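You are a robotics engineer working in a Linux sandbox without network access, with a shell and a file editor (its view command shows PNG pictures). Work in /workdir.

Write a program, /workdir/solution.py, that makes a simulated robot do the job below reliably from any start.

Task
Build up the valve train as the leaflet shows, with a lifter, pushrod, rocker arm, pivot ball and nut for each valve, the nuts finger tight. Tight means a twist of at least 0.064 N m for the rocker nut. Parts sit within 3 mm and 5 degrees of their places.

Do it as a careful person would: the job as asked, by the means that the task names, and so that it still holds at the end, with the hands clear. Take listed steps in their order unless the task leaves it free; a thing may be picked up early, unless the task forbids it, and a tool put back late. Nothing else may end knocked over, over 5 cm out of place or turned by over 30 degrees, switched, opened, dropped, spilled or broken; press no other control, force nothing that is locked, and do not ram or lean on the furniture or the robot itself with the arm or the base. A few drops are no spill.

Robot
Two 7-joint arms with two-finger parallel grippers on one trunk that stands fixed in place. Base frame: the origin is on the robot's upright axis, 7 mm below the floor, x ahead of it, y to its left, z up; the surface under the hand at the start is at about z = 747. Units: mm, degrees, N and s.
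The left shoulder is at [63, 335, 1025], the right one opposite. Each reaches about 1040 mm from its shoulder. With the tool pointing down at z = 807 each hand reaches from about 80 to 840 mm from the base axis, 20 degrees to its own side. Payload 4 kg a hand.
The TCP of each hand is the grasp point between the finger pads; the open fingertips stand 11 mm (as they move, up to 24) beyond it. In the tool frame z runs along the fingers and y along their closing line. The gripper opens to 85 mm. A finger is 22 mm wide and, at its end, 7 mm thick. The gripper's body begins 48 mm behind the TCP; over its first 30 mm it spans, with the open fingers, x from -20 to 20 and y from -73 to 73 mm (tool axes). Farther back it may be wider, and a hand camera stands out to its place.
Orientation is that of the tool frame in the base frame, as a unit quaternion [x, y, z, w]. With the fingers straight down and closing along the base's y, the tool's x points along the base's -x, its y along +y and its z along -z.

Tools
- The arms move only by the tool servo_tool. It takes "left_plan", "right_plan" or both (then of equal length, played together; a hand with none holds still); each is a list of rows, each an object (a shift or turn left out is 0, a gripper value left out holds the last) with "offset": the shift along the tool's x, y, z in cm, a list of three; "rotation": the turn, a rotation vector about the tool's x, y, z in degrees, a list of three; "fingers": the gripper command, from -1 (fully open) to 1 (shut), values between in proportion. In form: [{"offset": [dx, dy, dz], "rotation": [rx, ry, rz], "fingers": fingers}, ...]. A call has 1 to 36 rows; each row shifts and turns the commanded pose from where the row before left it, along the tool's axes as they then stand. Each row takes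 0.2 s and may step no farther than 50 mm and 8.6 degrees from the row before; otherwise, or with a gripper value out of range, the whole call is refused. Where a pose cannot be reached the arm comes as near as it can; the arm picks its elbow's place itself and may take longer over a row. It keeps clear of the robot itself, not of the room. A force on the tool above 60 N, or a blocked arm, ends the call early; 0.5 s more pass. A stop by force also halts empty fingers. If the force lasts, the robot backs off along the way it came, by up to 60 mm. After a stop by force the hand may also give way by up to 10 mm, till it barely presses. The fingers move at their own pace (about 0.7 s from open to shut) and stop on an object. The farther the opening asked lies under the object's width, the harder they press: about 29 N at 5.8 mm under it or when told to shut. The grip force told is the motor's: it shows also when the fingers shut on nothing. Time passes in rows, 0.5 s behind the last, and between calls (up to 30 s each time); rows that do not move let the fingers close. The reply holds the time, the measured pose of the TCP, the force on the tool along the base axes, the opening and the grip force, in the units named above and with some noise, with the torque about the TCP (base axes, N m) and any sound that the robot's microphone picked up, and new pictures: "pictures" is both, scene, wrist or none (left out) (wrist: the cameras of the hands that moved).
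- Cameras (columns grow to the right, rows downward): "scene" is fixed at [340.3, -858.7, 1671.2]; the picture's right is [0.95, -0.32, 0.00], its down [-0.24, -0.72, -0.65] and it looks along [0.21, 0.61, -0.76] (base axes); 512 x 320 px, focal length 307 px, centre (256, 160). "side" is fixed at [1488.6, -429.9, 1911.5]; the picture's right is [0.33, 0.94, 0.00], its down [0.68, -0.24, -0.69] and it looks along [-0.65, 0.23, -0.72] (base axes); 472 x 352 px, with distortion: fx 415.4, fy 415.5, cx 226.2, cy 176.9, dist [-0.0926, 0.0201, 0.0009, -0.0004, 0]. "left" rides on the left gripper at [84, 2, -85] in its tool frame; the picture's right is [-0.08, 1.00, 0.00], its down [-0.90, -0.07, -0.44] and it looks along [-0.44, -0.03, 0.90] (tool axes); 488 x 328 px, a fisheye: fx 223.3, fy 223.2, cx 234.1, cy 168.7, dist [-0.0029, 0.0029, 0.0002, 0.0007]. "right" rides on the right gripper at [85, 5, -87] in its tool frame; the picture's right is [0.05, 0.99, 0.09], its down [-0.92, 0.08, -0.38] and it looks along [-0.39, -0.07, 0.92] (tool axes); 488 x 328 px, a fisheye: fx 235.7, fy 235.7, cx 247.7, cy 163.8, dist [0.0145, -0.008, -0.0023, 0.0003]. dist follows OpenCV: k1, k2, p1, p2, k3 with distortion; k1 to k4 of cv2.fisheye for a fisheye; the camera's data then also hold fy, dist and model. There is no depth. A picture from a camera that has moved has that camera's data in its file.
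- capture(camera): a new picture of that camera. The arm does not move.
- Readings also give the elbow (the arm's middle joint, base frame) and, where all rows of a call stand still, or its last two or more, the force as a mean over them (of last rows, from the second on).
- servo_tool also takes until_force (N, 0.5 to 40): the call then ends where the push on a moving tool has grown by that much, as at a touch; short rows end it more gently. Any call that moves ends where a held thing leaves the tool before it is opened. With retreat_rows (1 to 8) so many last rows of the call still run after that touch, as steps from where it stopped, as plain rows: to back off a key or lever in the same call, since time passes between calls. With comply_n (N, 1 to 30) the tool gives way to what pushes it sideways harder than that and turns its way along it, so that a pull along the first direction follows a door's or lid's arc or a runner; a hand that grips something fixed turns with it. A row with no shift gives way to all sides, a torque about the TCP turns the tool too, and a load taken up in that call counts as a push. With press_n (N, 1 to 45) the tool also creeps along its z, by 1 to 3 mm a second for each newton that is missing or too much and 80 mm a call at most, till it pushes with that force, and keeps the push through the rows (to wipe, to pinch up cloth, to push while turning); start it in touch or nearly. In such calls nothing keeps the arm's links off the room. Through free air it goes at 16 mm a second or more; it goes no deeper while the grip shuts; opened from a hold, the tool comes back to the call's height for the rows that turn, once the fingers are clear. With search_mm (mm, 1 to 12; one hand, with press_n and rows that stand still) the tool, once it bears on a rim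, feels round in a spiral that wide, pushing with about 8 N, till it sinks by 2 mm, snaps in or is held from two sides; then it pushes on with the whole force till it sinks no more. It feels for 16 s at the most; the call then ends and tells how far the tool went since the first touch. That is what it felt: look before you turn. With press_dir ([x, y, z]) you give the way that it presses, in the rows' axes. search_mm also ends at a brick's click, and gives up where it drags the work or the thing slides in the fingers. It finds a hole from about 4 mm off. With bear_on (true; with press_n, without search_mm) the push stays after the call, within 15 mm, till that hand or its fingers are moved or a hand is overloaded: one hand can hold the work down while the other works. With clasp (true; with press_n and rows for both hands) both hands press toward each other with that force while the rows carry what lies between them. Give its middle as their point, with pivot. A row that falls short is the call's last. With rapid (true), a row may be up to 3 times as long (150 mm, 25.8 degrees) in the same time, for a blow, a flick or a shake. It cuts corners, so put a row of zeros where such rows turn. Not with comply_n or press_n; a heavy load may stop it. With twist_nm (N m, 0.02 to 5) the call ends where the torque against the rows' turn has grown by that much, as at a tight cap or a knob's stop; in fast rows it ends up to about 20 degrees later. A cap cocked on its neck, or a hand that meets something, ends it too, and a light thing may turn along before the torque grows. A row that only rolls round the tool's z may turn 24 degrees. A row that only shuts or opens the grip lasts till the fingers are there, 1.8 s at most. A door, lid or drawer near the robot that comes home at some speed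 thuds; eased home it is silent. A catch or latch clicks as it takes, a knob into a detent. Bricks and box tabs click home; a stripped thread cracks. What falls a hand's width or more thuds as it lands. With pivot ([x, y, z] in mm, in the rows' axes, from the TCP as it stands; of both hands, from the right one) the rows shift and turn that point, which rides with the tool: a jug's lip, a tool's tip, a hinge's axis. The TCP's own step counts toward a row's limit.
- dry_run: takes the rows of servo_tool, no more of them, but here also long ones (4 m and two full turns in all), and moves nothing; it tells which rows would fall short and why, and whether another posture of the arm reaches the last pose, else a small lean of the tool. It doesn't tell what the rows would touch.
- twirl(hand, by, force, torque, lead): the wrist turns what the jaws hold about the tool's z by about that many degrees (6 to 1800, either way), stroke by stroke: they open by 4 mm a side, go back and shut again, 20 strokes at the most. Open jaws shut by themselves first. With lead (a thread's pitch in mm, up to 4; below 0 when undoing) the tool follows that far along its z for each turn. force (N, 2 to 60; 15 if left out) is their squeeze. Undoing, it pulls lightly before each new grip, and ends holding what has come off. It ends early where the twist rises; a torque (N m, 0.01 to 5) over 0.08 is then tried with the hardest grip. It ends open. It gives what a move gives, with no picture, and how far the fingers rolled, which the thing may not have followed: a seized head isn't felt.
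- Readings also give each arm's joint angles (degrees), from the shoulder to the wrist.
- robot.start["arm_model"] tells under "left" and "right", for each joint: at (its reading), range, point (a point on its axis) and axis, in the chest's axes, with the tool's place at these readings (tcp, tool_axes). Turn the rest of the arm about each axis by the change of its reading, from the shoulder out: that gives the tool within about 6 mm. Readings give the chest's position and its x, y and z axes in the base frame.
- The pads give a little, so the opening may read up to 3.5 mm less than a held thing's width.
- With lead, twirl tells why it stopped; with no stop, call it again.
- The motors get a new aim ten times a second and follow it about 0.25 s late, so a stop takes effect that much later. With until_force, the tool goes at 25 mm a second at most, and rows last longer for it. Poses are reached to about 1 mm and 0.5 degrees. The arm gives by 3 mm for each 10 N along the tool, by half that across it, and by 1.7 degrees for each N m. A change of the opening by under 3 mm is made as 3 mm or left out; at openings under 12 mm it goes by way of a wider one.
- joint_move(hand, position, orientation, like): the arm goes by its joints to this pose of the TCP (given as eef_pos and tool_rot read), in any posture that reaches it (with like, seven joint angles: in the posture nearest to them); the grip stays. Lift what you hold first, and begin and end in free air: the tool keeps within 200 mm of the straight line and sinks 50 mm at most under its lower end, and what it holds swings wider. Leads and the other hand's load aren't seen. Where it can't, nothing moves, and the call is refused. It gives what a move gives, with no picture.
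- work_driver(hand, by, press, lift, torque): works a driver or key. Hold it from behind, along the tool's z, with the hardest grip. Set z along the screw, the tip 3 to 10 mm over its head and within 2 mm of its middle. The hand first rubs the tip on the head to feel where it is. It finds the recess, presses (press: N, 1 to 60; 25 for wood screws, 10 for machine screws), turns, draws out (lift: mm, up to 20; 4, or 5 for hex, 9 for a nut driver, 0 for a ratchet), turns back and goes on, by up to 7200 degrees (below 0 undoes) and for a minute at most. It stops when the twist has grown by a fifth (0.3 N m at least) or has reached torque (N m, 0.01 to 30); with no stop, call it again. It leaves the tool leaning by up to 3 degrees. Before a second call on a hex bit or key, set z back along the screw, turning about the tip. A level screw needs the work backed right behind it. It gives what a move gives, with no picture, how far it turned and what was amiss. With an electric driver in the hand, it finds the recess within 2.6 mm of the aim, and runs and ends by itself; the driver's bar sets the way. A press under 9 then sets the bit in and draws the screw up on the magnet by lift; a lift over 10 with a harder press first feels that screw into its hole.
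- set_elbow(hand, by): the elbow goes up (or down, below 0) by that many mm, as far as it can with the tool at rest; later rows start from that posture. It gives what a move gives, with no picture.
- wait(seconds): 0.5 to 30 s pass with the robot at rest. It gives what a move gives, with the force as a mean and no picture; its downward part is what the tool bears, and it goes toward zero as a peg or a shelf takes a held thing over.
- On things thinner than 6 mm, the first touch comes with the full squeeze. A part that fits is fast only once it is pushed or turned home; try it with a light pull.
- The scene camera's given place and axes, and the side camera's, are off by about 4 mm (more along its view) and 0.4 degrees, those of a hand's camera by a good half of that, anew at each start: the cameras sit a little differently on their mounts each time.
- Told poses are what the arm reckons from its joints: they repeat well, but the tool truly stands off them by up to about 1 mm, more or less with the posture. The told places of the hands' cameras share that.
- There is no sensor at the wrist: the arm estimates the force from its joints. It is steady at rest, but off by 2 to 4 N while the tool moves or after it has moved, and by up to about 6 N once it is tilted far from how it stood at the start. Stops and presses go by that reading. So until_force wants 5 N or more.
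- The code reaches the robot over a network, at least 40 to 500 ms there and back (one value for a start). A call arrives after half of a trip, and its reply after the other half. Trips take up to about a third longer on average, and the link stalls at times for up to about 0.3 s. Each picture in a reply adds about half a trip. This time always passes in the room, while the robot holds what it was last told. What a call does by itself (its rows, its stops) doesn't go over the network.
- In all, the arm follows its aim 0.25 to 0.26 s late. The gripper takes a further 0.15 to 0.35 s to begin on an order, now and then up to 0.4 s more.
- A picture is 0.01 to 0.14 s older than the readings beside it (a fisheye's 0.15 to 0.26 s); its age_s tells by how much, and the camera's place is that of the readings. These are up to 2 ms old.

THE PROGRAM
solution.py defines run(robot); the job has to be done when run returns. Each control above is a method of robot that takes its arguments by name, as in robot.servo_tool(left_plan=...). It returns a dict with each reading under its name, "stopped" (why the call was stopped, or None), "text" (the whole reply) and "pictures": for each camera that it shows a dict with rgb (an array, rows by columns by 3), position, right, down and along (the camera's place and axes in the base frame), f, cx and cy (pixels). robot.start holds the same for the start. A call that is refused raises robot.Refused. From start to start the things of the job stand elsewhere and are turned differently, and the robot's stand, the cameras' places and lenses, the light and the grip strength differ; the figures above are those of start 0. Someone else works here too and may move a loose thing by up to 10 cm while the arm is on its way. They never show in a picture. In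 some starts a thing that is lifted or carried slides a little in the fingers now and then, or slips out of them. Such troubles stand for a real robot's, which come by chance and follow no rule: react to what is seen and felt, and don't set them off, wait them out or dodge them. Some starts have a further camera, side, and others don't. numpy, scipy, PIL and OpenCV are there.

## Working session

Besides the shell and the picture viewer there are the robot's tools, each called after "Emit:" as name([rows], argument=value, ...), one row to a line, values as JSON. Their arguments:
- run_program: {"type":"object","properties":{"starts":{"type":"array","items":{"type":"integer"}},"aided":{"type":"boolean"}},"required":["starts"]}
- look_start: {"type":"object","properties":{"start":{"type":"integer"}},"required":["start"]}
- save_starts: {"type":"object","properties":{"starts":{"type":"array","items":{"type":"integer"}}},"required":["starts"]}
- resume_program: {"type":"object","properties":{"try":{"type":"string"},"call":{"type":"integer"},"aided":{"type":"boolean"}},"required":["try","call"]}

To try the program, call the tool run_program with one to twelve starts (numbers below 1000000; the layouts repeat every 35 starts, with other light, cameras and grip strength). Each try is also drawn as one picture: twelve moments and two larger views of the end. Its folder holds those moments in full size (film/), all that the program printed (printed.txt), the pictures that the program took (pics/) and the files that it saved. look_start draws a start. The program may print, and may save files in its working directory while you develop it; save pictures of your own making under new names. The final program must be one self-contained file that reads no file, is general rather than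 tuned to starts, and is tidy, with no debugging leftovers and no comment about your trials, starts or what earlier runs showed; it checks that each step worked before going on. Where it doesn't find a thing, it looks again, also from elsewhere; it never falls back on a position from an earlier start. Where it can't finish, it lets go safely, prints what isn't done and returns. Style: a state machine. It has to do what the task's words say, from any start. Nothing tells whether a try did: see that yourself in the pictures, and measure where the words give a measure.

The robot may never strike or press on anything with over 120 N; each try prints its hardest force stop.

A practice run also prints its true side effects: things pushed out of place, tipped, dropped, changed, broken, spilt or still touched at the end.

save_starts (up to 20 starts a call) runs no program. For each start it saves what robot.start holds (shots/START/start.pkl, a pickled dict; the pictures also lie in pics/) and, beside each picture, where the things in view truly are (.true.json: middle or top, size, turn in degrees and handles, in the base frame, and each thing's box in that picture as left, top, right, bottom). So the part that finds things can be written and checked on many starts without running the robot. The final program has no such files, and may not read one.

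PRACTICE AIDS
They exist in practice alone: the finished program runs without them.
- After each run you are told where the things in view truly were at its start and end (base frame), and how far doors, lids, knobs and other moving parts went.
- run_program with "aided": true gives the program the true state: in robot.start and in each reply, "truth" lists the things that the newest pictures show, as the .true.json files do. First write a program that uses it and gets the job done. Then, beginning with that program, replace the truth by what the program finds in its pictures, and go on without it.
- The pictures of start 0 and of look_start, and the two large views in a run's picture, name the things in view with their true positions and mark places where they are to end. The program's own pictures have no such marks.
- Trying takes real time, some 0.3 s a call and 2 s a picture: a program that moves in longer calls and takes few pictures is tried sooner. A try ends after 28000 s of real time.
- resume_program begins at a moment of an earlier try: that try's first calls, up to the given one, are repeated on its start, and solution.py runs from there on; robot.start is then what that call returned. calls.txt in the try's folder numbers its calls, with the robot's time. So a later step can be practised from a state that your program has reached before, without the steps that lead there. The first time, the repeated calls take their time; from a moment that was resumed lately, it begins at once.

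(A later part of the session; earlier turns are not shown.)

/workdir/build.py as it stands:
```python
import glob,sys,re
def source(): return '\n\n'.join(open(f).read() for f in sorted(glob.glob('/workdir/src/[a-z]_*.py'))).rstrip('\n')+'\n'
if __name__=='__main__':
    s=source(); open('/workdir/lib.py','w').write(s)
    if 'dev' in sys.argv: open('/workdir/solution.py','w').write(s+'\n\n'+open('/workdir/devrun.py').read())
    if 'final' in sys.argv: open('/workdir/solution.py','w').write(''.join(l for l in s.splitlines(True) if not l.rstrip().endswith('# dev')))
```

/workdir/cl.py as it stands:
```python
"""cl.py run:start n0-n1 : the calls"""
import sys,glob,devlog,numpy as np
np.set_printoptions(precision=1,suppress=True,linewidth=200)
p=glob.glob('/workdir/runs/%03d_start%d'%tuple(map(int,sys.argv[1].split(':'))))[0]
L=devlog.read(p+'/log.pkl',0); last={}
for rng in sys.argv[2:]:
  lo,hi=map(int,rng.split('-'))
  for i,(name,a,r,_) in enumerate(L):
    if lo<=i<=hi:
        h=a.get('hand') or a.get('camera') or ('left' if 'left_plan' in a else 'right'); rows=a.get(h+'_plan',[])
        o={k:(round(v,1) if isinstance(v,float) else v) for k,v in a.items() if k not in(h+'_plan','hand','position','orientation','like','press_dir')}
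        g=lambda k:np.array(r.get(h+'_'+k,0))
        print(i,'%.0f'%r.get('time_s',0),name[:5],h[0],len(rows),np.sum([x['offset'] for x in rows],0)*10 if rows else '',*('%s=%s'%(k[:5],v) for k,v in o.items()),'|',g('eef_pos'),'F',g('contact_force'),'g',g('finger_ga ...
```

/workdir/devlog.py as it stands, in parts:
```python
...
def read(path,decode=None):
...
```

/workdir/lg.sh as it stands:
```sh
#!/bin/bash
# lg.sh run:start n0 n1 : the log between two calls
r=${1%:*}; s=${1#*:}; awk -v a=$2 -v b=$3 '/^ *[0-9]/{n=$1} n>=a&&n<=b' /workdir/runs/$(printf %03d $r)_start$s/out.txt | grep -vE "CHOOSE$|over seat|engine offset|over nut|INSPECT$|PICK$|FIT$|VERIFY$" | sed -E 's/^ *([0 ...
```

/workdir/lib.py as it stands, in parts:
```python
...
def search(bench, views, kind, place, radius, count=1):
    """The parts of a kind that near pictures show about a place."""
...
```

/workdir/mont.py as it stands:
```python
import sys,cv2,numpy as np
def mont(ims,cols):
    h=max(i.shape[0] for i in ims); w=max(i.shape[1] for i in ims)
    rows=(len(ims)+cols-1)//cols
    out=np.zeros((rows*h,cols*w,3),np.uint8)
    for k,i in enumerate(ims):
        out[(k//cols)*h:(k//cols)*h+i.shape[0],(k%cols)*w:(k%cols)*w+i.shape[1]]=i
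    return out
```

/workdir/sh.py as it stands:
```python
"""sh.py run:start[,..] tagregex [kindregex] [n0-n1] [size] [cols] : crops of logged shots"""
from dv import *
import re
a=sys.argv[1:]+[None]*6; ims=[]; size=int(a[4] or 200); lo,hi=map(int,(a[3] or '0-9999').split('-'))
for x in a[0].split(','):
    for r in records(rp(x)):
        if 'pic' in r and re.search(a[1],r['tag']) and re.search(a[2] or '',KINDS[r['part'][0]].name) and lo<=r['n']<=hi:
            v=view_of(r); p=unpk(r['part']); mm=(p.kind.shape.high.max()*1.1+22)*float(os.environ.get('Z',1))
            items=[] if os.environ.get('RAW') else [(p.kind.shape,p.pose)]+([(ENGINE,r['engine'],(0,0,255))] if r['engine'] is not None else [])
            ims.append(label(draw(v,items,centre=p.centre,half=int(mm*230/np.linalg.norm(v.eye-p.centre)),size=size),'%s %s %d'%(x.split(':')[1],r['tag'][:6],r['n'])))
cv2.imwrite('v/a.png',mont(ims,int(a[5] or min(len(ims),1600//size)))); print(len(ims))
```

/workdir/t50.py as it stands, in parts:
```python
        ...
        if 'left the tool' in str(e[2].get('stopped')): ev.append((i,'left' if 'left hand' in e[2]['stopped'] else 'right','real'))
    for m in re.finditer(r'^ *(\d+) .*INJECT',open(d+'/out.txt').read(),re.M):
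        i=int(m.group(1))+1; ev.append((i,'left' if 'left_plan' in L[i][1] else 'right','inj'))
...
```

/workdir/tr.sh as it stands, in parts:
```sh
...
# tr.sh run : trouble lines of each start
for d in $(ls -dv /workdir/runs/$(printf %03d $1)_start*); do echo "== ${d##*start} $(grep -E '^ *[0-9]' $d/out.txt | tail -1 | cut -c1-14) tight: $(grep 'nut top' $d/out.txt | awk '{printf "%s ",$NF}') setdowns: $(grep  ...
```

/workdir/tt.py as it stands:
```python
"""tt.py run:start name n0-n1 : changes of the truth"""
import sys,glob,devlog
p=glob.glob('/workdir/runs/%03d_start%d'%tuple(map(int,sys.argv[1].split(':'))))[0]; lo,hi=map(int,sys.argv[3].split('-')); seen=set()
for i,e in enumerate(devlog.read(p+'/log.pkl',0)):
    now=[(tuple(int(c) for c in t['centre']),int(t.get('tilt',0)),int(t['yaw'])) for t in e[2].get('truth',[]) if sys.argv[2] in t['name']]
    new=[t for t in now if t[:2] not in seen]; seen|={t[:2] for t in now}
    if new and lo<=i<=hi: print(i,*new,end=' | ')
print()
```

View /workdir/v/a.png

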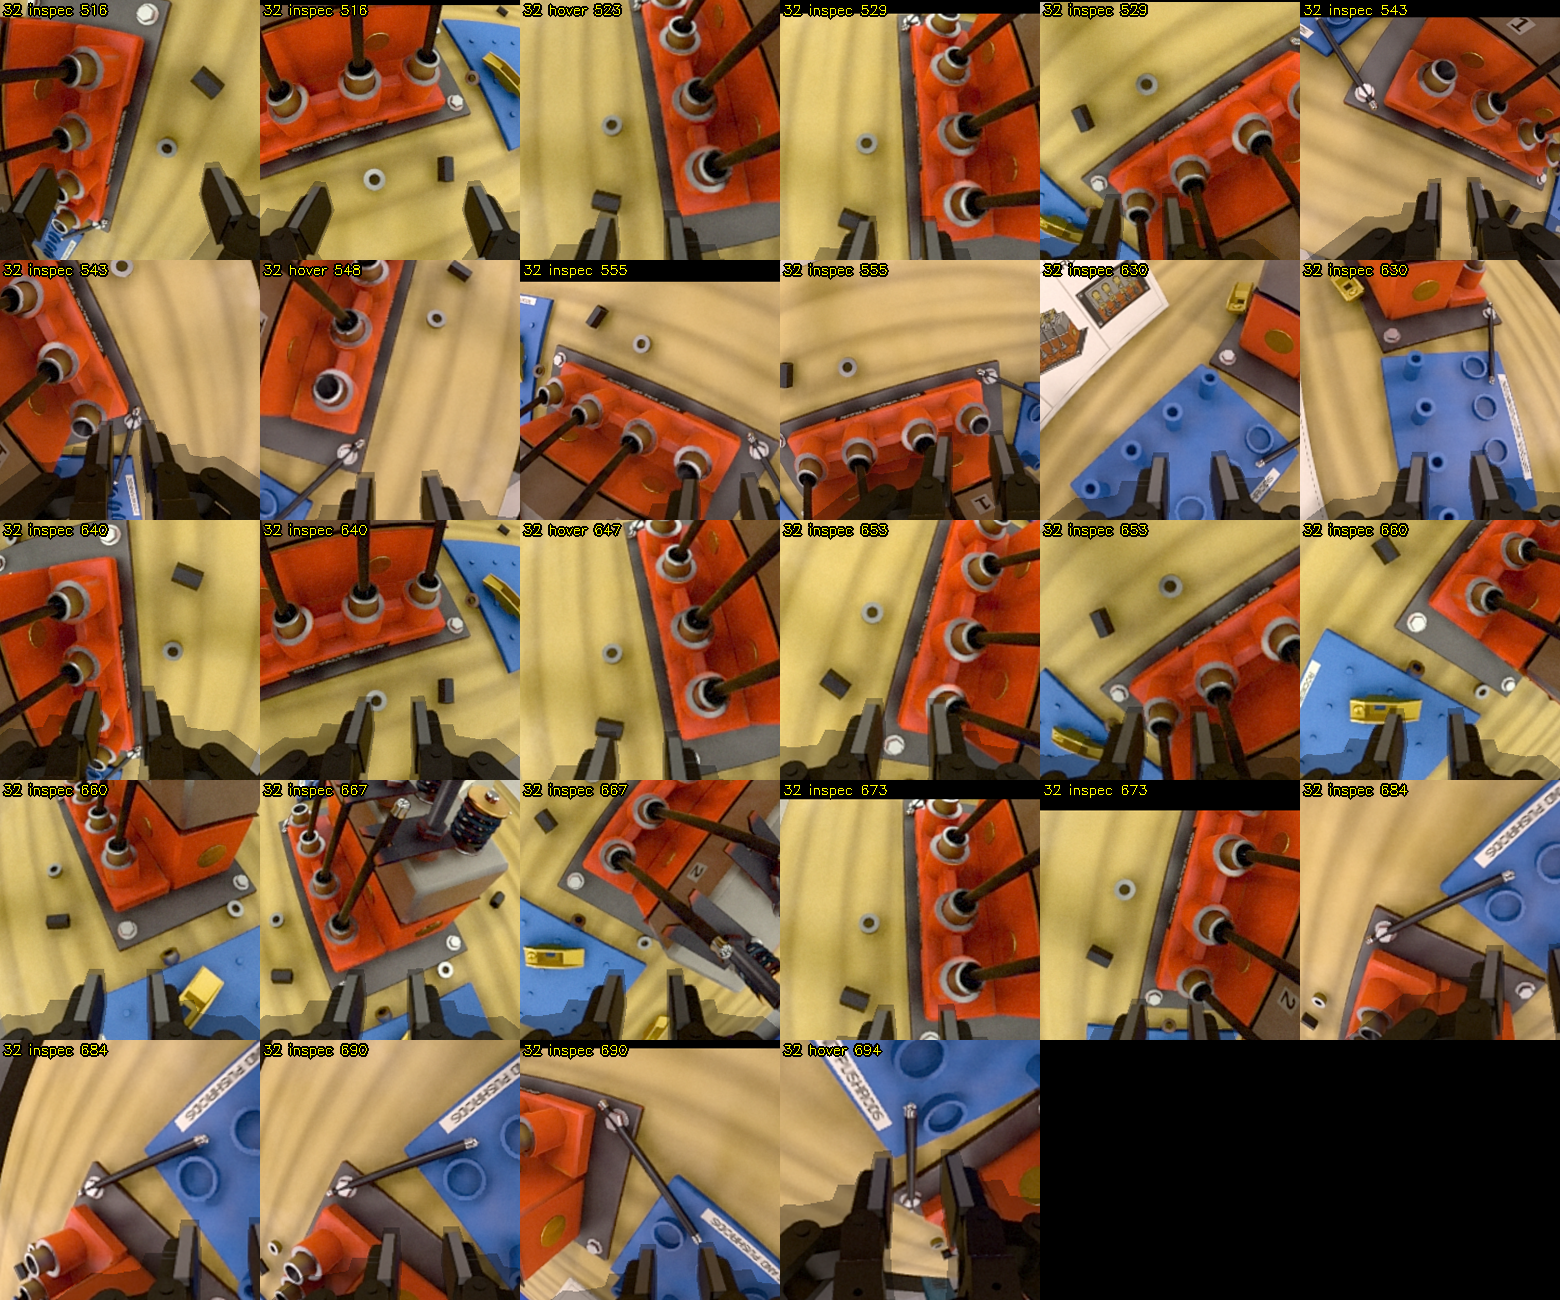

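```bash
cd /workdir && sed -n 80,140p dv.py; cat devrun.py; python cl.py 26:32 694-704 | cut -c1-220; python tt.py 26:32 pushrod 690-710 | cut -c1-400
```

```text
"""dev harness, appended to the library in solution.py"""
import sys,time,pickle,traceback,glob,os
sys.path.insert(0,'/workdir')
import devlog
cv2.setNumThreads(1)
ROBOT=None
def describe(pl):
    if pl is None: return '-'
    return '%s c%.0f p%+.0f r%.0f w%.0f o%d v%s'%(pl.arm.side[0],pl.cost,np.sign(pl.tool[2,0])*angle_between(pl.tool[:3,2],-Z),90-angle_between(pl.tool[:3,1],Z),pl.width,pl.opening-pl.width,pl.valve)+('' if pl.push is None else ' push %s'%pl.push.round())
def inject(job):
    """drop tests: config in /workdir/inject.json, by kind -> how many of the picks are dropped"""
    import json
    if ROBOT is None or not os.path.exists('/workdir/inject.json'): return
    cfg=json.load(open('/workdir/inject.json')); arm=job.arm; k=arm.held.kind; done=inject.__dict__.setdefault('done',{})
    key=(k.name,len(job.open_valves(k)))
    if key in done or key[1] not in cfg.get(k.name,[]): return
    done[key]=1; rng=np.random.default_rng(int(abs(arm.pose[0,3])*10)+cfg.get('seed',0))
    for _ in range(30):
        to=unit((job.bench.engine-arm.pose)[:3,3]*(1,1,0))
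        goal=shift(rng.uniform(-60,60,3)*(1,1,0)+rng.uniform(0,120)*to+rng.uniform(30,170)*Z)@arm.pose
        if arm.strain(goal)[0]<.9 and job.bench.clearance(arm,goal,arm.hand)[0]>15 and job.bench.route(arm,goal) and distance_from(*job.bench.table.top,goal[None,:3,3]*(1,1,0)+job.bench.table_z*Z)[0]<-70: break
    else: return
    job.bench.travel(arm,[goal]); note('INJECT drop',k.name,arm.pose[:3,3])
    arm.follow(glide(arm.pose,shift(rng.uniform(-8,8,3))@arm.pose,2),gap=min(arm.gap+25,85),rest=2)
    raise Trouble('injected drop')
def pk(p): return None if p is None else (KINDS.index(p.kind),p.pose,p.score)
def every(b): return b.loose+b.hunches+list(b.fitted.values())
def unpk(p): return None if p is None else Part(KINDS[p[0]],p[1],p[2])
def note(*a,job=None,**shots):
    if ROBOT is None:
        if os.environ.get('NOTE'): print('   ',*a)
        return
    print('%4d %4.0f %3.0f'%(ROBOT.n,ROBOT.t,time.process_time()),'' if job else '    ',*a)
    def put(**d): pickle.dump(dict(d,n=ROBOT.n),SHOTS); SHOTS.flush()
    for s in shots.values():
        v=s[0]; pic=dict(v.picture,rgb=cv2.imencode('.png',np.ascontiguousarray(v.picture['rgb']))[1])
        put(tag=a[0],pic=pic,tool=v.tool,err=v.mount.error,wood=v.mount.wood,clear=cv2.imencode('.png',v.clear)[1],part=pk(s[1]),engine=s[2] if len(s)>2 else None)
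    if job and job.bench and job.bench.table:
        b=job.bench; t=b.table; pl=job.plan
        if getattr(t,'dumped',None) is not t.trays:
            t.dumped=t.trays; put(tag='table',engine=t.engine,trays=[(TRAYS.index(s),p) for s,p in t.trays],top=(t.top[0].corners,t.top[1]),relief=vars(t.clutter[0]))
        put(tag='state',state=a[0],engine=b.engine,loose=[pk(p) for p in b.loose],hunches=[pk(p) for p in b.hunches],prints=b.fingerprints,fitted={(KINDS.index(k),v):pk(p) for (k,v),p in b.fitted.items()},held=pk(job.arm.held),arm=job.arm.side,
            mounts={x.side:(x.mount.error,x.mount.wood) for x in job.arms},target=every(b).index(job.target) if job.target in every(b) else None,
            plan=pl and dict(vars(pl),arm=pl.arm.side,part=pk(pl.part)),simple={k:v for k,v in vars(job).items() if isinstance(v,(int,float,set))})
def records(path):
    out=[]
    with open(path+'/shots.pkl','rb') as f:
        while True:
            try: out.append(pickle.load(f))
            except EOFError: return out
class Still:
    def __init__(s,d): s.start=d
def restore(path,n,state=None):
    """the job as it was at the last state change up to call n"""
    L=devlog.read(path+'/log.pkl',1); R=records(path); job=Job(Still(L[0][2]))
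    t=[r for r in R if r['tag']=='table' and r['n']<=n][-1]; s=[r for r in R if r['tag']=='state' and r['n']<=n and state in(None,r['state'])][-1]
    for e in L[:n+1]: job.link.readings.update({k:v for k,v in e[2].items() if k!='pictures'})
    b=job.bench=Bench(s['engine']); tb=b.table=Table.__new__(Table); rel=Relief.__new__(Relief); vars(rel).update(t['relief'])
    tb.engine=t['engine']; tb.trays=[(TRAYS[i],p) for i,p in t['trays']]; tb.top=Shape([t['top'][0]]),t['top'][1]; tb.clutter=rel,t['engine']
    b.loose=[unpk(p) for p in s['loose']]; b.fitted={(KINDS[k],v):unpk(p) for (k,v),p in s['fitted'].items()}
    b.hunches=[unpk(p) for p in s.get('hunches',[])]; b.fingerprints=s.get('prints',[])
    A={a.side:a for a in job.arms}; job.arm=A[s['arm']]; job.arm.held=unpk(s['held']); vars(job).update(s['simple'])
    for h,(e,w) in s['mounts'].items(): A[h].mount.correct(e); A[h].mount.wood=w
    job.target=None if s['target'] is None else every(b)[s['target']]
    if s['plan']: job.plan=Plan(**dict(s['plan'],arm=A[s['plan']['arm']],part=job.target or unpk(s['plan']['part'])))
    return job,State[s['state']],L[:n+1]
def run(robot):
    global ROBOT,SHOTS
    out=sys.stdout; sys.stdout=open('out.txt','w',buffering=1); np.set_printoptions(precision=1,suppress=True,linewidth=250,legacy='1.25')
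    SHOTS=open('shots.pkl','wb')
    try:
        if robot.start['time_s']>0:
            path,n,*mode=open('/workdir/resume.txt').read().split(); job,state,L=restore('/workdir/runs/'+path,int(n))
            ROBOT=job.link.robot=devlog.Logged(robot,devlog.read('/workdir/runs/'+path+'/log.pkl',0)[:int(n)+1]); job.link.readings.update(robot.start); job.setbacks=min(job.setbacks,1); job.laps=0; state=State[mode[0]] if mode else state; job.run(state)
        else: ROBOT=devlog.Logged(robot); Job(ROBOT).run()
    except Exception: traceback.print_exc(file=sys.stdout)
    sys.stdout=out
694 1641 servo l 2 [0 0 0] pictu=wrist | [452.6 247.  831.8] F [-0.9  2.  -2.1] g 23.8 
695 1642 servo l 1 [ 0.3 -0.6  8.7] | [452.5 244.3 823.4] F [ 0.5  3.4 -2. ] g 23.8 
696 1644 servo l 7 [-0.1  0.6 30.9] until=8 | [454.7 231.3 795.8] F [ 1.2  5.  -2.2] g 23.8 
697 1645 servo l 2 [ 0.1 -0.3  6.3] | [455.5 228.9 790. ] F [-0.4  4.3 -1.4] g 23.8 
698 1647 servo l 6 [ 1.6 -2.   5.1] until=5.0 | [455.4 229.5 788. ] F [-1.1  5.3 -0.6] g 23.8 stopped in row 6 (left hand): the force on the too
699 1648 servo l 4 [ 0.5 -1.2  3.6] until=5.0 | [455.5 229.2 788.1] F [-1.1  5.6 -0.6] g 23.8 stopped in row 4 (left hand): the force on the too
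700 1649 servo l 2 [-0.1 -0.8  1.2] | [454.9 229.6 788. ] F [-0.3  5.1  1. ] g 23.8 
701 1650 servo l 2 [-0.2 -0.   1.4] | [455.3 229.3 788. ] F [0.2 5.1 3.2] g 24.1 
702 1652 servo l 2 [0 0 0] | [455.3 229.  787.6] F [2.  3.8 2.4] g 7.2 
703 1653 servo l 15 [ -49.9   37.9 -136.3] | [454.3 228.6 810.1] F [-0.2  3.7 -1.8] g 0.0 stopped in row 3 (left hand): the held thing left 
704 1654 servo l 2 [0 0 0] | [454.3 228.4 809.9] F [-0.2  3.8 -1.6] g 0.0 
700 ((434, 172, 762), 91, 149) | 702 ((434, 172, 762), 90, 153) | 703 ((432, 172, 762), 91, 147) | 
```

```bash
cd /workdir && cat src/e_ground.py src/f_parts.py | grep -v '^$' | cut -c1-150
```

```text
# ---------------------------------------------------------------------------- the table
TABLE_CELLS = grid(np.arange(-400, 600, 5), np.arange(-750, 750, 5))
def largest_patches(mask, count):
    """The largest connected patches of a mask, each as a mask."""
    labels, _ = ndimage.label(mask)
    sizes = np.bincount(labels.ravel())[1:]
    return [labels == i + 1 for i in np.argsort(-sizes)[:count]]
def enclosing_rectangle(points):
    """The level pose, facing about along x, and the size of the least rectangle round the points."""
    centre, _, angle = cv2.minAreaRect(points[:, :2].astype(np.float32))
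    pose = shift(*centre, 0) @ turn(((angle + 45) % 90 - 45) * Z)
    return pose, np.ptp(apply(inverse(pose), points), axis=0)[:2]
def learn_wood(views, engine):
    """Notes the colour that the table near the engine has in each camera."""
    points = apply(engine, box((-200, -170, -140, 115, 140), range(-300, 301, 20), (0,)))
    for mount in {view.mount for view in views}:
        samples = [view.sample(view.project(points), view.tones) for view in views if view.mount is mount]
        mount.wood = np.median(np.vstack([tones[clear] for tones, clear in samples]), axis=0)
def ground_votes(views, engine, cells):
    """For each cell, the share of the views that show wood there, and the share that show a tray."""
    votes, counts = 0, 0
    for view in views:
        found, clear = view.sample(view.project(apply(engine, cells)), view.grounds)
        clear[clear] = ~ENGINE_BULK.hides(cells[clear], apply(inverse(engine), view.eye))
        votes, counts = votes + found * clear[..., None], counts + clear[..., None]
    return np.moveaxis(votes / np.maximum(counts, 1), -1, 0)
def fit_tray(views, engine, cells):
    """The shape and pose of the tray that covers these cells."""
    rough, size = enclosing_rectangle(cells)
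    shape = TRAYS[int(size.prod() > 36500)]
    if abs(size[1] - 2 * shape.high[0]) < abs(size[0] - 2 * shape.high[0]) - 30:
        rough = rough @ turn(-np.copysign(90, rough[1, 0]) * Z)
    def place(values):
        return engine @ rough @ shift(*values[:2], 0) @ turn(values[2] * Z)
    def sights(values):
        return [(view, shape, inverse(view.pose) @ place(values)) for view in views]
    return shape, place(align(sights, np.zeros(3), [5, 5, 5], (4, 2, 2)))
def find_trays(views, engine):
    patches = largest_patches(ground_votes(views, engine, TABLE_CELLS + TRAY_TOP / 2 * Z)[1] > 0.4, 2)
    return [fit_tray(views, engine, TABLE_CELLS[patch]) for patch in patches if patch.sum() > 600]
class Relief:
    """Things of unknown shape: over each covered cell, solid up to where some view shows wood behind."""
    STEP = 10.0
    def __init__(self, views, engine, cells, covered):
        columns = cells[covered][:, None] + box((0,), (0,), np.arange(0, 330, self.STEP))
        free = np.zeros(columns.shape[:2], bool)
        for view in views if covered.any() else ():
            found, clear = view.sample(view.project(apply(engine, columns)), view.grounds)
            free |= ndimage.binary_opening(clear & (found[..., 0] > 0.5), np.ones((1, 4)))
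        heights = np.zeros(covered.shape)
        heights[covered] = self.STEP * np.cumprod(~free, axis=1).sum(1)
        self.heights = ndimage.grey_closing(heights, 5) * ndimage.binary_propagation(heights > 90, mask=covered)
        for patch in largest_patches(self.heights > 0, 1):
            self.heights[patch] = np.minimum(self.heights, self.easel(cells, patch))[patch]
        air = self.heights[..., None] <= np.arange(0, 450, self.STEP)
        self.field = self.STEP * (ndimage.distance_transform_edt(air) - 1)
        self.low, self.high = cells[0, 0], cells[-1, -1] + heights.max() * Z
    @staticmethod
    def easel(cells, patch):
        """How high the leaflet, which leans back from a long straight edge, can be over this patch."""
        columns = np.flatnonzero(patch.any(0))
        front = cells[patch.argmax(0)[columns], columns]
        depths = [(front @ bearing(yaw), bearing(yaw)) for yaw in range(-30, 31)]
        depth, back = max(depths, key=lambda pair: np.sum(pair[0] < pair[0].min() + 12))
        if np.sum(depth < depth.min() + 15) < 25:
            return np.inf
        return 1.8 * (cells @ back - depth.min() + 15)
    def distance(self, points, exact_within=np.inf):
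        found = ndimage.map_coordinates(self.field, (points - self.low).T / self.STEP, order=1, mode="nearest")
        return np.minimum(found, exact_within)
class Table:
    """The table top with the engine, the trays and the other things that stand on it."""
    def __init__(self, views, engine):
        self.engine = engine
        learn_wood(views, engine)
        self.trays = find_trays(views, engine)
        cells = TABLE_CELLS
        wood, tray = ground_votes(views, engine, cells + TRAY_TOP / 2 * Z)
        bare, = largest_patches(ndimage.binary_opening(wood + tray > 0.6, iterations=3), 1)
        middle, size = enclosing_rectangle(cells[bare])
        self.top = Shape([box(*zip(-size / 2, size / 2), (-200, 200))]), engine @ middle
        points = apply(engine, cells.reshape(-1, 3))
        covered = (wood < 0.3).ravel() & (distance_from(*self.top, points) < 5)
        for shape, pose in self.screens:
            covered &= distance_from(shape, pose, points, 15) > 12
        covered = ndimage.binary_opening(covered.reshape(wood.shape), np.ones((7, 7)))
        self.clutter = Relief(views, engine, cells[::2, ::2], covered[::2, ::2]), engine
    @property
    def screens(self):
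        return [(ENGINE, self.engine), *self.trays]
    @property
    def sleeves(self):
        return [foot for shape, pose in self.trays if shape is TRAYS[0] for foot in apply(pose, SLEEVES)]
    def ground(self, points):
        """The points, each moved up or down onto the table, a tray or the engine's foot."""
        result = np.array(points, float)
        result[:, 2] = self.engine[2, 3]
        decks = [(PLATE, self.engine), (SHELF, self.engine)]
        decks += [(np.column_stack([shape.low, [*shape.high[:2], TRAY_TOP]]), pose) for shape, pose in self.trays]
        for limits, pose in decks:
            (low, high), local = np.transpose(limits), apply(inverse(pose), points)
            result[((low < local) & (local < high))[:, :2].all(1), 2] = apply(pose, high)[2]
        return result
    def plain(self, points):
        """Whether each point on the ground is clear of the engine, the clutter, the table's edge and the trays' corners and labels."""
        plain = (distance_from(*self.top, points) < -15) & (distance_from(*self.clutter, points) > 12)
        for shape, pose in self.trays:
            local = apply(inverse(pose), points)[:, :2]
            beyond = np.abs(local) - shape.high[:2]
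            plain &= (np.linalg.norm(beyond, axis=1) > 6) & ((beyond.max(1) > 0) | (local[:, 0] > shape.low[0] + 25))
        return plain & (distance_from(ENGINE, self.engine, points, 5) > 4)
    def cells(self, step, inset=0.0):
        """Points all over the open ground."""
        shape, pose = self.top
        xs, ys = (np.arange(low + inset, high - inset, step) for low, high in zip(shape.low[:2], shape.high))
        points = self.ground(apply(pose, grid(xs, ys).reshape(-1, 3)))
        return points[(distance_from(*self.clutter, points) > -5)
                      & (distance_from(ENGINE_BULK, self.engine, points + 10 * Z, 5) > 4)]
# ---------------------------------------------------------------------------- the parts
BLACK, STEEL, ZINC = np.eye(3)
@dataclass(eq=False)
class Kind:
    """A sort of part. Its frame lies at its middle, with z up as it sits in the engine."""
    name: str
    shape: Shape
    spots: np.ndarray
    rests: list
    clarity: float
@dataclass(eq=False)
class Part:
    kind: Kind
    pose: np.ndarray
    score: float = 0.0
    @property
    def centre(self):
        return self.pose[:3, 3]
    @property
    def upright(self):
        return angle_between(self.pose[:3, 2], Z) < 20
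    @property
    def flipped(self):
        return replace(self, pose=self.pose @ turn(180 * Y))
    @property
    def bottom(self):
        return apply(self.pose, self.kind.shape.corners)[:, 2].min()
    @property
    def core(self):
        """Points well inside the part."""
        spans = [np.linspace(-0.6, 0.6, 7 if size > 20 else 3) * size for size in self.kind.shape.high]
        return apply(self.pose, box(*spans))
    @property
    def balls(self):
        """Balls (x, y, z, radius) that cover the part."""
        sizes = self.kind.shape.high
        radius = np.hypot(*np.sort(sizes)[:2])
        end = np.eye(3)[sizes.argmax()] * max(sizes.max() - 0.7 * radius, 0)
        return np.column_stack([apply(self.pose, np.linspace(-end, end, 9)), np.full(9, radius)])
    def overlaps(self, other):
        if np.linalg.norm(self.centre - other.centre) > self.kind.shape.high.max() + other.kind.shape.high.max():
            return False
        return any(np.all(np.abs(apply(inverse(a.pose), b.core)) < a.kind.shape.high - 1, axis=1).any()
                   for a, b in ((self, other), (other, self)))
def spots(points, normals, finish):
    """Points with the finish that they show toward their normal, or to all sides if it is zero."""
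    return np.hstack([np.broadcast_to(values, (len(points), 3)) for values in (points, normals, finish)])
def rests(tilt, headings, span=360):
    """A way to lie on level ground, as its turns."""
    return [turn(span * i / headings * Z) @ turn(tilt) for i in range(headings)]
def lifter_kind():
    radius, top = 10.75, 25.15
    edges = [ring(0, 0, top, radius, 20), ring(0, 0, top, 7.9, 16), flanks(0, 0, radius, (-top, top), 6),
             ring(0, 0, -top, radius, 14), ring(0, 0, -3.3, radius, 10), ring(0, 0, 3.3, radius, 10)]
    around = polygon(0, 0, 0, 1, 8)
    marks = [spots(4 * around + top * Z, Z, BLACK), spots(9.3 * around + top * Z, Z, STEEL),
             spots(6 * around - top * Z, -Z, STEEL), spots(radius * around, around, BLACK),
             *(spots(radius * around + z * Z, around, STEEL) for z in (-14, 14))]
    return Kind("lifter", Shape([post(0, 0, radius, (-top, top), 24)], edges), np.vstack(marks),
                [rests(0 * Y, 1), rests(90 * Y, 24), rests(180 * Y, 1)], 0.55)
def pushrod_kind():
    radius, top, tube = 3.9, 70.4, (-61.3, 61.3)
    solid = np.vstack([post(0, 0, radius, (3 - top, top - 3)), post(0, 0, 1.5, (-top, top))])
    shape = Shape([solid], [flanks(0, 0, radius, tube, 7), *(ring(0, 0, z, radius, 12) for z in tube)])
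    propped = [rests(tilt * Y, headings) for tilt, headings in ((78, 72), (62, 60), (45, 48), (28, 36))]
    around = polygon(0, 0, 0, 1, 6)
    marks = [spots(box((0,), (0,), range(-27, 28, 18)), 0, BLACK), spots(box((0,), (0,), (45,)), 0, BLACK),
             *(spots(3 * around + z * Z, around, STEEL if abs(z) > 62 else BLACK) for z in (-66, -65, -58, 58, 65, 66))]
    return Kind("pushrod", shape, np.vstack(marks), [rests(90 * Y, 45, 180), *propped], 0.72)
def rocker_kind():
    half, wall = 13.15, 10.85
    ridge = [(-38.8, 3.6), (-20.2, 9.1), (13.2, 9.1), (38.8, 3.6)]
    belly = [(-23.8, -1.5), (-19.2, -9.1), (8.1, -9.1), (12.7, -1.5)]
    solids = [box((-19.2, 8.1), (-half, half), (-9.1, -6.8)), box((-38.8, -22), (-half, half), (-1.5, 2)),
              box((11, 38.8), (-half, half), (-1.5, 2)), post(-29.8, 0, 5, (2, 6), 8)]
    edges = [line((x, -wall, 2), (x, wall, 2), 3.5) for x in (-38.8, -22, 11, 38.8)]
    edges += [rectangle((-11.6, 0.5), (-5.6, 5.6), z, 4) for z in (-6.8, -9.1)]
    edges += [ring(-29.8, 0, 2.5, 5.5, 8), *(line((x, -half, -9.1), (x, half, -9.1), 3.5) for x in (-19.2, 8.1))]
    rims = []
    for side in (1, -1):
        ys = (side * wall, side * half)
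        solids += [slab(ridge + [(-38.8, -1.5), (38.8, -1.5)], ys), slab(belly, ys)]
        edges.append(chain(slab(ridge, ys[1:]), 4.5))
        rims.append(chain(slab([(-38.8, -1.5), *belly, (38.8, -1.5)], ys[1:]), 6))
    marks = spots(box((-34, -26, 16, 24, 33), (-7, 7), (2,)), 0, ZINC)
    return Kind("rocker arm", Shape(solids, edges, rims), marks,
                [rests(0 * X, 36), rests(180 * X, 36), rests(90 * X, 36), rests(-90 * X, 36)], 0.52)
def ball_kind():
    top, bore = 5.55, 5.15
    profile = [(9.75, top), (9.75, 0.5), (9.6, -1.2), (9.2, -2.7), (8.55, -4.2), (7.65, -top)]
    edges = [ring(0, 0, top, 9.75, 20), ring(0, 0, top, bore, 12), ring(0, 0, -top, 7.65, 16),
             ring(0, 0, -top, bore, 12), flanks(0, 0, 9.75, (0.5, top), 2)]
    rims = [chain([radius * out + z * Z for radius, z in profile[1:]], 3) for out in polygon(0, 0, 0, 1, 16)]
    shape = Shape([np.vstack([polygon(0, 0, z, radius, 16) for radius, z in profile])], edges, rims)
    around = polygon(0, 0, 0, 1, 8)
    marks = [spots(7.5 * around + top * Z, Z, STEEL), spots(6.4 * around - top * Z, -Z, STEEL),
             spots(9.75 * around + 2.5 * Z, around, STEEL), spots(9.3 * around - 1.5 * Z, unit(around - 0.4 * Z), STEEL),
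             spots(top * Z - 2 * around, 0.75 * unit(around + Z), BLACK)]
    return Kind("pivot ball", shape, np.vstack(marks),
                [rests(0 * Y, 1), rests(55 * Y, 12), rests(90 * Y, 16), rests(180 * Y, 1)], 0.72)
def nut_kind():
    top = 12.2
    corners = apply(turn(30 * Z), polygon(0, 0, 0, 9.35, 6))
    edges = [line(corner - top * Z, corner + top * Z, 5) for corner in corners]
    rims = [chain(corners + z * Z, 3, closed=True) for z in (-top, top)]
    marks = [spots(0.6 * corners + z * Z, 0, BLACK) for z in (-8, 8)]
    return Kind("nut", Shape([np.vstack([corners - top * Z, corners + top * Z])], edges, rims), np.vstack(marks),
                [rests(90 * Y, 9, 180), rests(0 * Y, 3, 60)], 0.54)
KINDS = LIFTER, PUSHROD, ROCKER, BALL, NUT = lifter_kind(), pushrod_kind(), rocker_kind(), ball_kind(), nut_kind()
```

```bash
cd /workdir && ls runs | sed 's/_start.*//' | sort | uniq -c | tr '\n' ' '; cat > t60.py <<'E'
from dv import *
import re
for p in sorted(glob.glob('/workdir/runs/0[12]*_start*')):
    if not os.path.exists(p+'/out.txt'): continue
    Ls=open(p+'/out.txt').read().split('\n')
    for i,l in enumerate(Ls):
        m=re.search(r'inspect pushrod \[ *([-\d.]+) +([-\d.]+) +([-\d.]+) *\] (\S+) .*?\), ([\d.]+)\)',l)
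        if m and float(m[3])<805 and 'plan' in Ls[i+1]:
            out=[]
            for k in Ls[i+2:i+30]:
                if 'inspect' in k or 'SURVEY' in k: break
                k=re.sub(r'^ *\d+ +\d+ +\d+ +','',k)
                if re.match('hover',k): out.append('h'+k.split()[-1])
                elif re.match('gap|seated',k): out.append(' '.join(k.split()[:2]))
                elif re.match('touch',k): out.append(' '.join(k.split()[:3]))
                elif re.match('[A-Z_]+:',k): out.append(k[:14]+'..'+k.split(';')[0][-22:])
            print(os.path.basename(p).replace('_start',':'),l.split()[0],'z',m[3],m[5],Ls[i+1].split('plan')[1],'|',', '.join(out)[:120])
E
python t60.py
```

```text
      1 002       1 004       1 005       1 006       1 007       1 008       1 009       1 010       1 011       3 012      12 013       8 014       2 015       3 016       4 017       8 018      10 019       6 020       1 021       9 022       6 023       9 024       1 025      12 026 016:4 319 z 772.7 0.9  l c45 p-40 r0 w8 o15 v0 | h0.58, touch -0.1 -0.4, gap 8.1, FIT: the pushr..issed the lifter's cup
016:4 405 z 750.3 1.0  l c37 p-40 r0 w8 o15 v0 | h0.76, touch 0.6 -0.5, gap 8.1, FIT: the pushr..issed the lifter's cup
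017:4 383 z 759.4 0.61  r c50 p+25 r0 w8 o15 v3 | h0.64, touch 7.3 0.0, gap 0.0, PICK: the fing..rt on a part 8 mm wide
018:14 183 z 749.4 1.34  l c4 p-15 r-1 w8 o15 v3 | h1.19, touch 128.5 0.0, gap 8.4, FIT: the left ..ld thing left the tool
018:24 210 z 748.6 0.74  l c0 p-5 r-0 w8 o16 v2 | h0.01, PICK: the push..no longer where it was
020:30 504 z 758.5 0.84  l c46 p+30 r0 w8 o16 v0 | h0.79, touch -0.8 0.0, gap 8.0, seated 1.02
020:34 244 z 750.7 0.97  r c22 p+0 r0 w8 o15 vNone | h1.13, touch 1.9 -0.3, gap 8.4
020:34 269 z 741.2 0.88  r c52 p+30 r0 w8 o15 v3 | h0.95, touch -0.8 -0.2, gap 8.4, seated 0.99
022:18 517 z 749.9 0.99  l c64 p+15 r-0 w8 o15 v0 | h1.02, touch 1.8 0.0, gap 8.4, seated 0.89
022:30 369 z 767.5 0.75  l c11 p+30 r-0 w8 o16 v0 | h0.79, touch 12.1 0.0, gap 8.0, seated 0.71
022:34 263 z 740.8 0.92  r c42 p+30 r-0 w8 o15 v3 | h0.84, touch -0.8 -0.2, gap 8.4, seated 0.86
023:0 658 z 755.3 1.05  l c106 p-18 r-15 w8 o7 v0 | h1.02, touch 0.9 0.0, gap 7.7, PICK: injected..PICK: injected drop
023:0 751 z 759. 1.01  r c57 p+55 r-0 w8 o16 v0 | h1.01, touch 0.3 -1.3, gap 7.9, seated 0.74
023:10 602 z 750.4 0.87  l c50 p+30 r-0 w7 o15 v0 | h0.81, touch -0.9 -0.3, gap 7.6, seated 0.89
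023:10 730 z 751.3 0.9  l c57 p+40 r0 w7 o15 v2 | h0.89, touch -0.6 -0.2, gap 7.6, FIT: the pushr..issed the lifter's cup, FIT: the pushr..issed the lifter's cup
023:10 829 z 736.6 0.83  l c60 p+55 r-0 w7 o15 v2 | h0.82, touch -0.1 -0.4, gap 7.6, FIT: the pushr..issed the lifter's cup, FIT: the pushr..issed the lifter's cup
023:2 599 z 741.5 0.9  l c76 p+15 r0 w7 o15 v0 | h0.93, touch 1.8 0.5, gap 7.2, seated 0.87
023:2 761 z 734.4 1.09  l c59 p+20 r-0 w7 o15 v1 | h1.02, touch 1.8 0.1, gap 7.5, seated 0.88
023:3 856 z 741.3 0.95  l c88 p-20 r-0 w7 o15 v0 | h0.73, touch 1.8 0.6, gap 7.1, seated 0.79
023:5 515 z 738. 0.77  r c81 p+50 r-0 w8 o6 v0 | h0.97, touch 0.8 -2.2, gap 8.4, PICK: injected..PICK: injected drop
023:5 612 z 743.2 0.71  r c38 p+30 r-0 w8 o15 v0 | h0.68, touch 7.7 0.0, gap 8.4, seated 0.91
023:9 782 z 767.5 1.08  l c49 p+30 r-0 w8 o15 v2 | h1.00, touch -0.8 -0.2, gap 8.5, FIT: the pushr..issed the lifter's cup, FIT: the pushr..issed the lifter's cup
023:9 880 z 749.6 1.1  l c71 p+45 r-0 w8 o15 v2 | h1.06, touch -0.4 -0.0, gap 8.5, FIT: the pushr..issed the lifter's cup, FIT: the pushr..issed the lifter's cup
024:21 405 z 765.4 0.69  r c8 p+10 r-0 w8 o16 v0 | h0.02, PICK: the push..no longer where it was
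024:21 489 z 772.9 0.68  r c8 p+10 r0 w8 o16 v0 | h0.04, PICK: the push..no longer where it was
024:21 501 z 804.1 0.61  r c5 p+20 r-0 w8 o16 v0 | h0.06, PICK: the push..no longer where it was
024:21 631 z 759.1 0.71  r c5 p+0 r-0 w8 o16 v0 | h0.03, PICK: the push..no longer where it was
024:21 912 z 771.7 0.71  r c10 p+10 r0 w8 o16 v0 | h0.07, PICK: the push..no longer where it was
024:21 1024 z 800.6 0.65  r c10 p+20 r-0 w8 o16 v0 | h0.02, PICK: the push..no longer where it was
024:21 1148 z 758.2 0.54  r c49 p+52 r30 w8 o16 v0 | h0.46, touch 0.6 -3.6, PICK: the fing..hing above the pushrod
026:28 348 z 745.6 1.02  r c15 p+0 r-0 w8 o15 vNone | h1.02, touch 0.4 -0.4, gap 8.3
026:28 376 z 741.9 1.12  r c48 p+30 r-0 w8 o15 v1 | h1.01, touch -0.8 -0.5, gap 8.3, seated 0.88
026:31 390 z 757.8 0.61  l c54 p+16 r-15 w8 o8 v0 | h0.45, touch 4.8 0.0, gap 0.0, PICK: the fing..rt on a part 8 mm wide
026:31 415 z 798.7 0.68  l c4 p+10 r0 w8 o16 v0 | h0.08, PICK: the push..no longer where it was
026:31 436 z 803.8 0.74  l c6 p+25 r-0 w8 o16 v0 | h0.03, PICK: the push..no longer where it was
026:31 520 z 741. 0.99  r c74 p+15 r0 w8 o16 v0 | h0.90, touch 1.8 0.0, gap 0.0, PICK: the fing..rt on a part 8 mm wide
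026:31 538 z 741. 0.99  r c76 p+15 r0 w8 o16 v0 | h0.92, touch 1.8 0.0, gap 8.0, seated 0.91
026:32 516 z 770.1 0.67  r c7 p+30 r0 w8 o16 v3 | h0.22, PICK: the push..no longer where it was
026:32 543 z 781.3 0.73  l c6 p+20 r-0 w8 o16 v3 | h0.08, PICK: the push..no longer where it was
026:32 640 z 784.1 0.63  r c10 p+30 r0 w8 o16 v3 | h0.21, PICK: the push..no longer where it was
026:32 690 z 761.9 0.74  l c105 p-25 r15 w8 o16 v3 | h0.53, touch -1.3 0.2, gap 7.2, PICK: the left..ld thing left the tool
```

```bash
cd /workdir && ./lg.sh 26:31 380 560 170 | grep -v seated | head -50; python tt.py 26:31 pushrod 315-560 | cut -c1-700; python cl.py 26:31 524-531 | cut -c1-150;  ./lg.sh 23:10 730 770 150 | head -24; python ok.py 23
```

```text
390 inspect pushrod [ 440.9 -169.7 757.8] 0.57 [(([-7.7, 9.3, 7.6]), 0.61)]
390 plan l c54 p+16 r-15 w8 o8 v0
399 hover [ 1.8 -0.9 -0. ] 0.45
401 touch 4.8 0.0 False
403 gap 0.0 of 8.0 [-1.5 -0.5 0.2]
PICK: the fingers stand 0 mm apart on a part 8 mm wide
405 RECOVER
411 inspect pushrod [ 433.2 -160.4 765.4] 0.61 [(([ 4.7, 5.4, -2.5]), 0.57)]
411 wide [(([ 422.1, -134.9, 798.7]), 0.75), (([ 512.6, -242.4, 768.8]), 0.53), (([ 511.6, -262.4, 747.7]), 0.47), (([ 488. , -230.7, 751.8]), 0.35)]
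415 inspect pushrod [ 422.1 -134.9 798.7] 0.75 [(([-3.1, 8.3, 9.1]), 0.68), (([ 3.9, -10.6, -5.8]), 0.64)]
415 plan l c4 p+10 r0 w8 o16 v0
420 hover [-1.6 1.5 -0. ] 0.08
PICK: the pushrod is no longer where it was
420 RECOVER
426 inspect pushrod [ 418.9 -126.5 807.8] 0.68 [(([ 5.7, 11.7, -4. ]), 0.66)]
426 plan l c4 p+10 r0 w8 o16 v0
430 hover [ 0.5 -0. 0. ] 0.08
PICK: the pushrod is no longer where it was
430 RECOVER
436 inspect pushrod [ 424.7 -114.8 803.8] 0.66 [(([ -3.2, -44.5, 0.1]), 0.74), (([ 11. , -38.4, -52.1]), 0.53)]
436 plan l c6 p+25 r-0 w8 o16 v0
441 hover [-0.1 -0.1 0. ] 0.03
PICK: the pushrod is no longer where it was
441 RECOVER
442 SURVEY
499 blot 9 [ 408.7 -296.5 736.6]
499 found [('pus', 0.48), ('pus', 0.45), ('roc', 0.42), ('pus', 0.4), ('piv', 0.38), ('piv', 0.38), ('piv', 0.37), ('nut', 0.36)] 21
499 RECOUNT
520 inspect pushrod [556.1 171.6 741. ] 0.82 [(([-0.7, -0.3, 0. ]), 0.99)]
520 plan r c74 p+15 r0 w8 o16 v0
523 hover [ 0.1 0.4 -0. ] 0.90
528 touch 1.8 0.0 False
531 gap 0.0 of 8.0 [1. 0. 5.7]
PICK: the fingers stand 0 mm apart on a part 8 mm wide
533 RECOVER
538 inspect pushrod [555.4 171.3 741. ] 0.99 [(([ 6.1, 1.5, -0.2]), 0.99)]
538 plan r c76 p+15 r0 w8 o16 v0
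542 hover [ 0. 0.2 -0. ] 0.92
546 touch 1.8 0.0 False
548 gap 8.0 of 8.0 [-0.2 1.1 0.1]
550 in hand [0. 0.] 0.0 0.57
550 lifted
558 in hand [0. 0.] 0.5 0.90
317 ((501, 194, 838), 30, -77) | 320 ((500, 194, 838), 30, -82) ((496, 174, 819), 3, -87) ((500, 125, 818), 2, -90) | 321 ((501, 191, 837), 33, -81) ((496, 176, 818), 2, -88) | 322 ((502, 190, 836), 34, -81) | 335 ((503, 188, 835), 37, -81) | 336 ((551, 171, 741), 90, -165) | 337 ((556, 172, 741), 90, -165) | 338 ((494, 176, 861), 3, -87) | 339 ((493, 176, 890), 3, -87) | 340 ((501, 186, 1032), 14, -87) | 341 ((475, -28, 1099), 9, -99) | 342 ((479, -27, 992), 5, -100) | 343 ((481, -29, 901), 5, -100) | 344 ((481, -30, 901), 5, -100) | 345 ((482, -29, 901), 5, -100) | 346 ((482, -30, 880), 4, -99) | 348 ((494, -30, 879), 14, -97) | 349 ((496, -30, 878), 16, -94) | 371 ((501, 125, 861), 2, -90
524 1241 servo r 1 [0.  0.3 9.6] | [573.8 105.9 803.6] F [0.  1.8 0.7] g 23.6 
525 1243 servo r 7 [ 0.  -1.1 31.3] until=8 | [569.8 112.8 772.1] F [0.5 0.9 0.5] g 23.6 
526 1244 servo r 2 [0.5 1.1 4.8] | [571.  115.  768.2] F [1.3 2.1 1.9] g 23.6 
527 1247 servo r 10 [-2.5 -0.6  9.1] until=5.0 | [570.2 115.1 762.8] F [0.4 0.1 1.5] g 23.6 stopped in row 8 (right hand): the force on the to
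528 1248 servo r 5 [-1.4  0.1  3.8] until=5.0 | [570.3 115.2 762.8] F [-0.2  0.9  4.9] g 23.6 
529 1250 servo r 3 [ 1.5  0.  -5.6] | [570.  113.8 763.5] F [ 0.9  1.6 -1.3] g 23.6 
530 1251 servo r 2 [ 1.1  0.7 -0.8] | [570.3 115.3 764.7] F [ 0.8 -0.5 -0.7] g 23.6 
531 1252 servo r 2 [0 0 0] | [571.7 115.8 769.9] F [1.  0.  5.7] g 0.0 
730 inspect pushrod [388.8 85.8 751.3] 0.70 [(([ 0.9, 2. , -16.1]), 0.9)]
730 plan l c57 p+40 r0 w7 o15 v2
734 hover [-0.3 0.4 -0. ] 0.89
739 touch -0.6 -0.2 False
741 gap 7.6 of 7.4 [-0.8 -1.7 5.9]
743 in hand [0. 0.] 0.0 0.53
743 lifted
749 in hand [0. 0.] -0.5 0.72
751 foot False [-0.1 0.1 -9.7] [ 0.1 -0.8 -0.6]
753 foot False [-6.6 -0.4 -9.4] [ 0.1 -1.3 1.1]
755 foot False [ 6.9 -0.3 -10.2] [-0.9 -1.5 -0.9]
757 foot False [-13.1 0.1 -9.8] [-0.9 0.2 2.4]
759 foot False [12.4 1.2 -9.6] [ 0.7 -1.4 -0.4]
FIT: the pushrod's foot missed the lifter's cup
761 RECOVER
765 in hand [0. 0.] 0.0 0.66
767 foot False [ -0.8 0.1 -10.7] [-0.3 0.5 0.4]
769 foot False [-6.4 -0.4 -9.8] [ 0.2 0.3 -0.1]
0 worst 1.9 OK slips
2 worst 1.6 ['rocker arm2 @1823 off 9.6 tilt 4'] slips
3 worst 2.0 OK slips 281:[  84 -483  162]
5 worst 2.0 ['pivot ball3 @2229 off 18.3 tilt 57'] slips
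9 worst 1.2 ['lifter2 unseen', 'pushrod2 @943 off 7.1 tilt 12', 'pushrod3 unseen', 'rocker arm0 unseen', 'rocker arm1 unseen', 'rocker arm2 unseen', 'rocker arm3 unseen', 'pivot ball0 unseen', 'pivot ball1 unseen', 'pivot ball2 unseen', 'pivot ball3 unseen'] slips 509:[-79  69  82]
10 worst 1.0 ['lifter2 unseen', 'pushrod2 @891 off 7.1 tilt 11', 'pushrod3 unseen', 'rocker arm0 unseen', 'rocker arm1 unseen', 'rocker arm2 unseen', 'rocker arm3 unseen', 'pivot ball0 unseen', 'pivot ball1 unseen', 'pivot ball2 unseen', 'pivot ball3 unseen'] slips
```

```bash
cd /workdir && python sh.py 26:31 'inspect|hover' pushrod 385-545 300 5
```

```text
20
```

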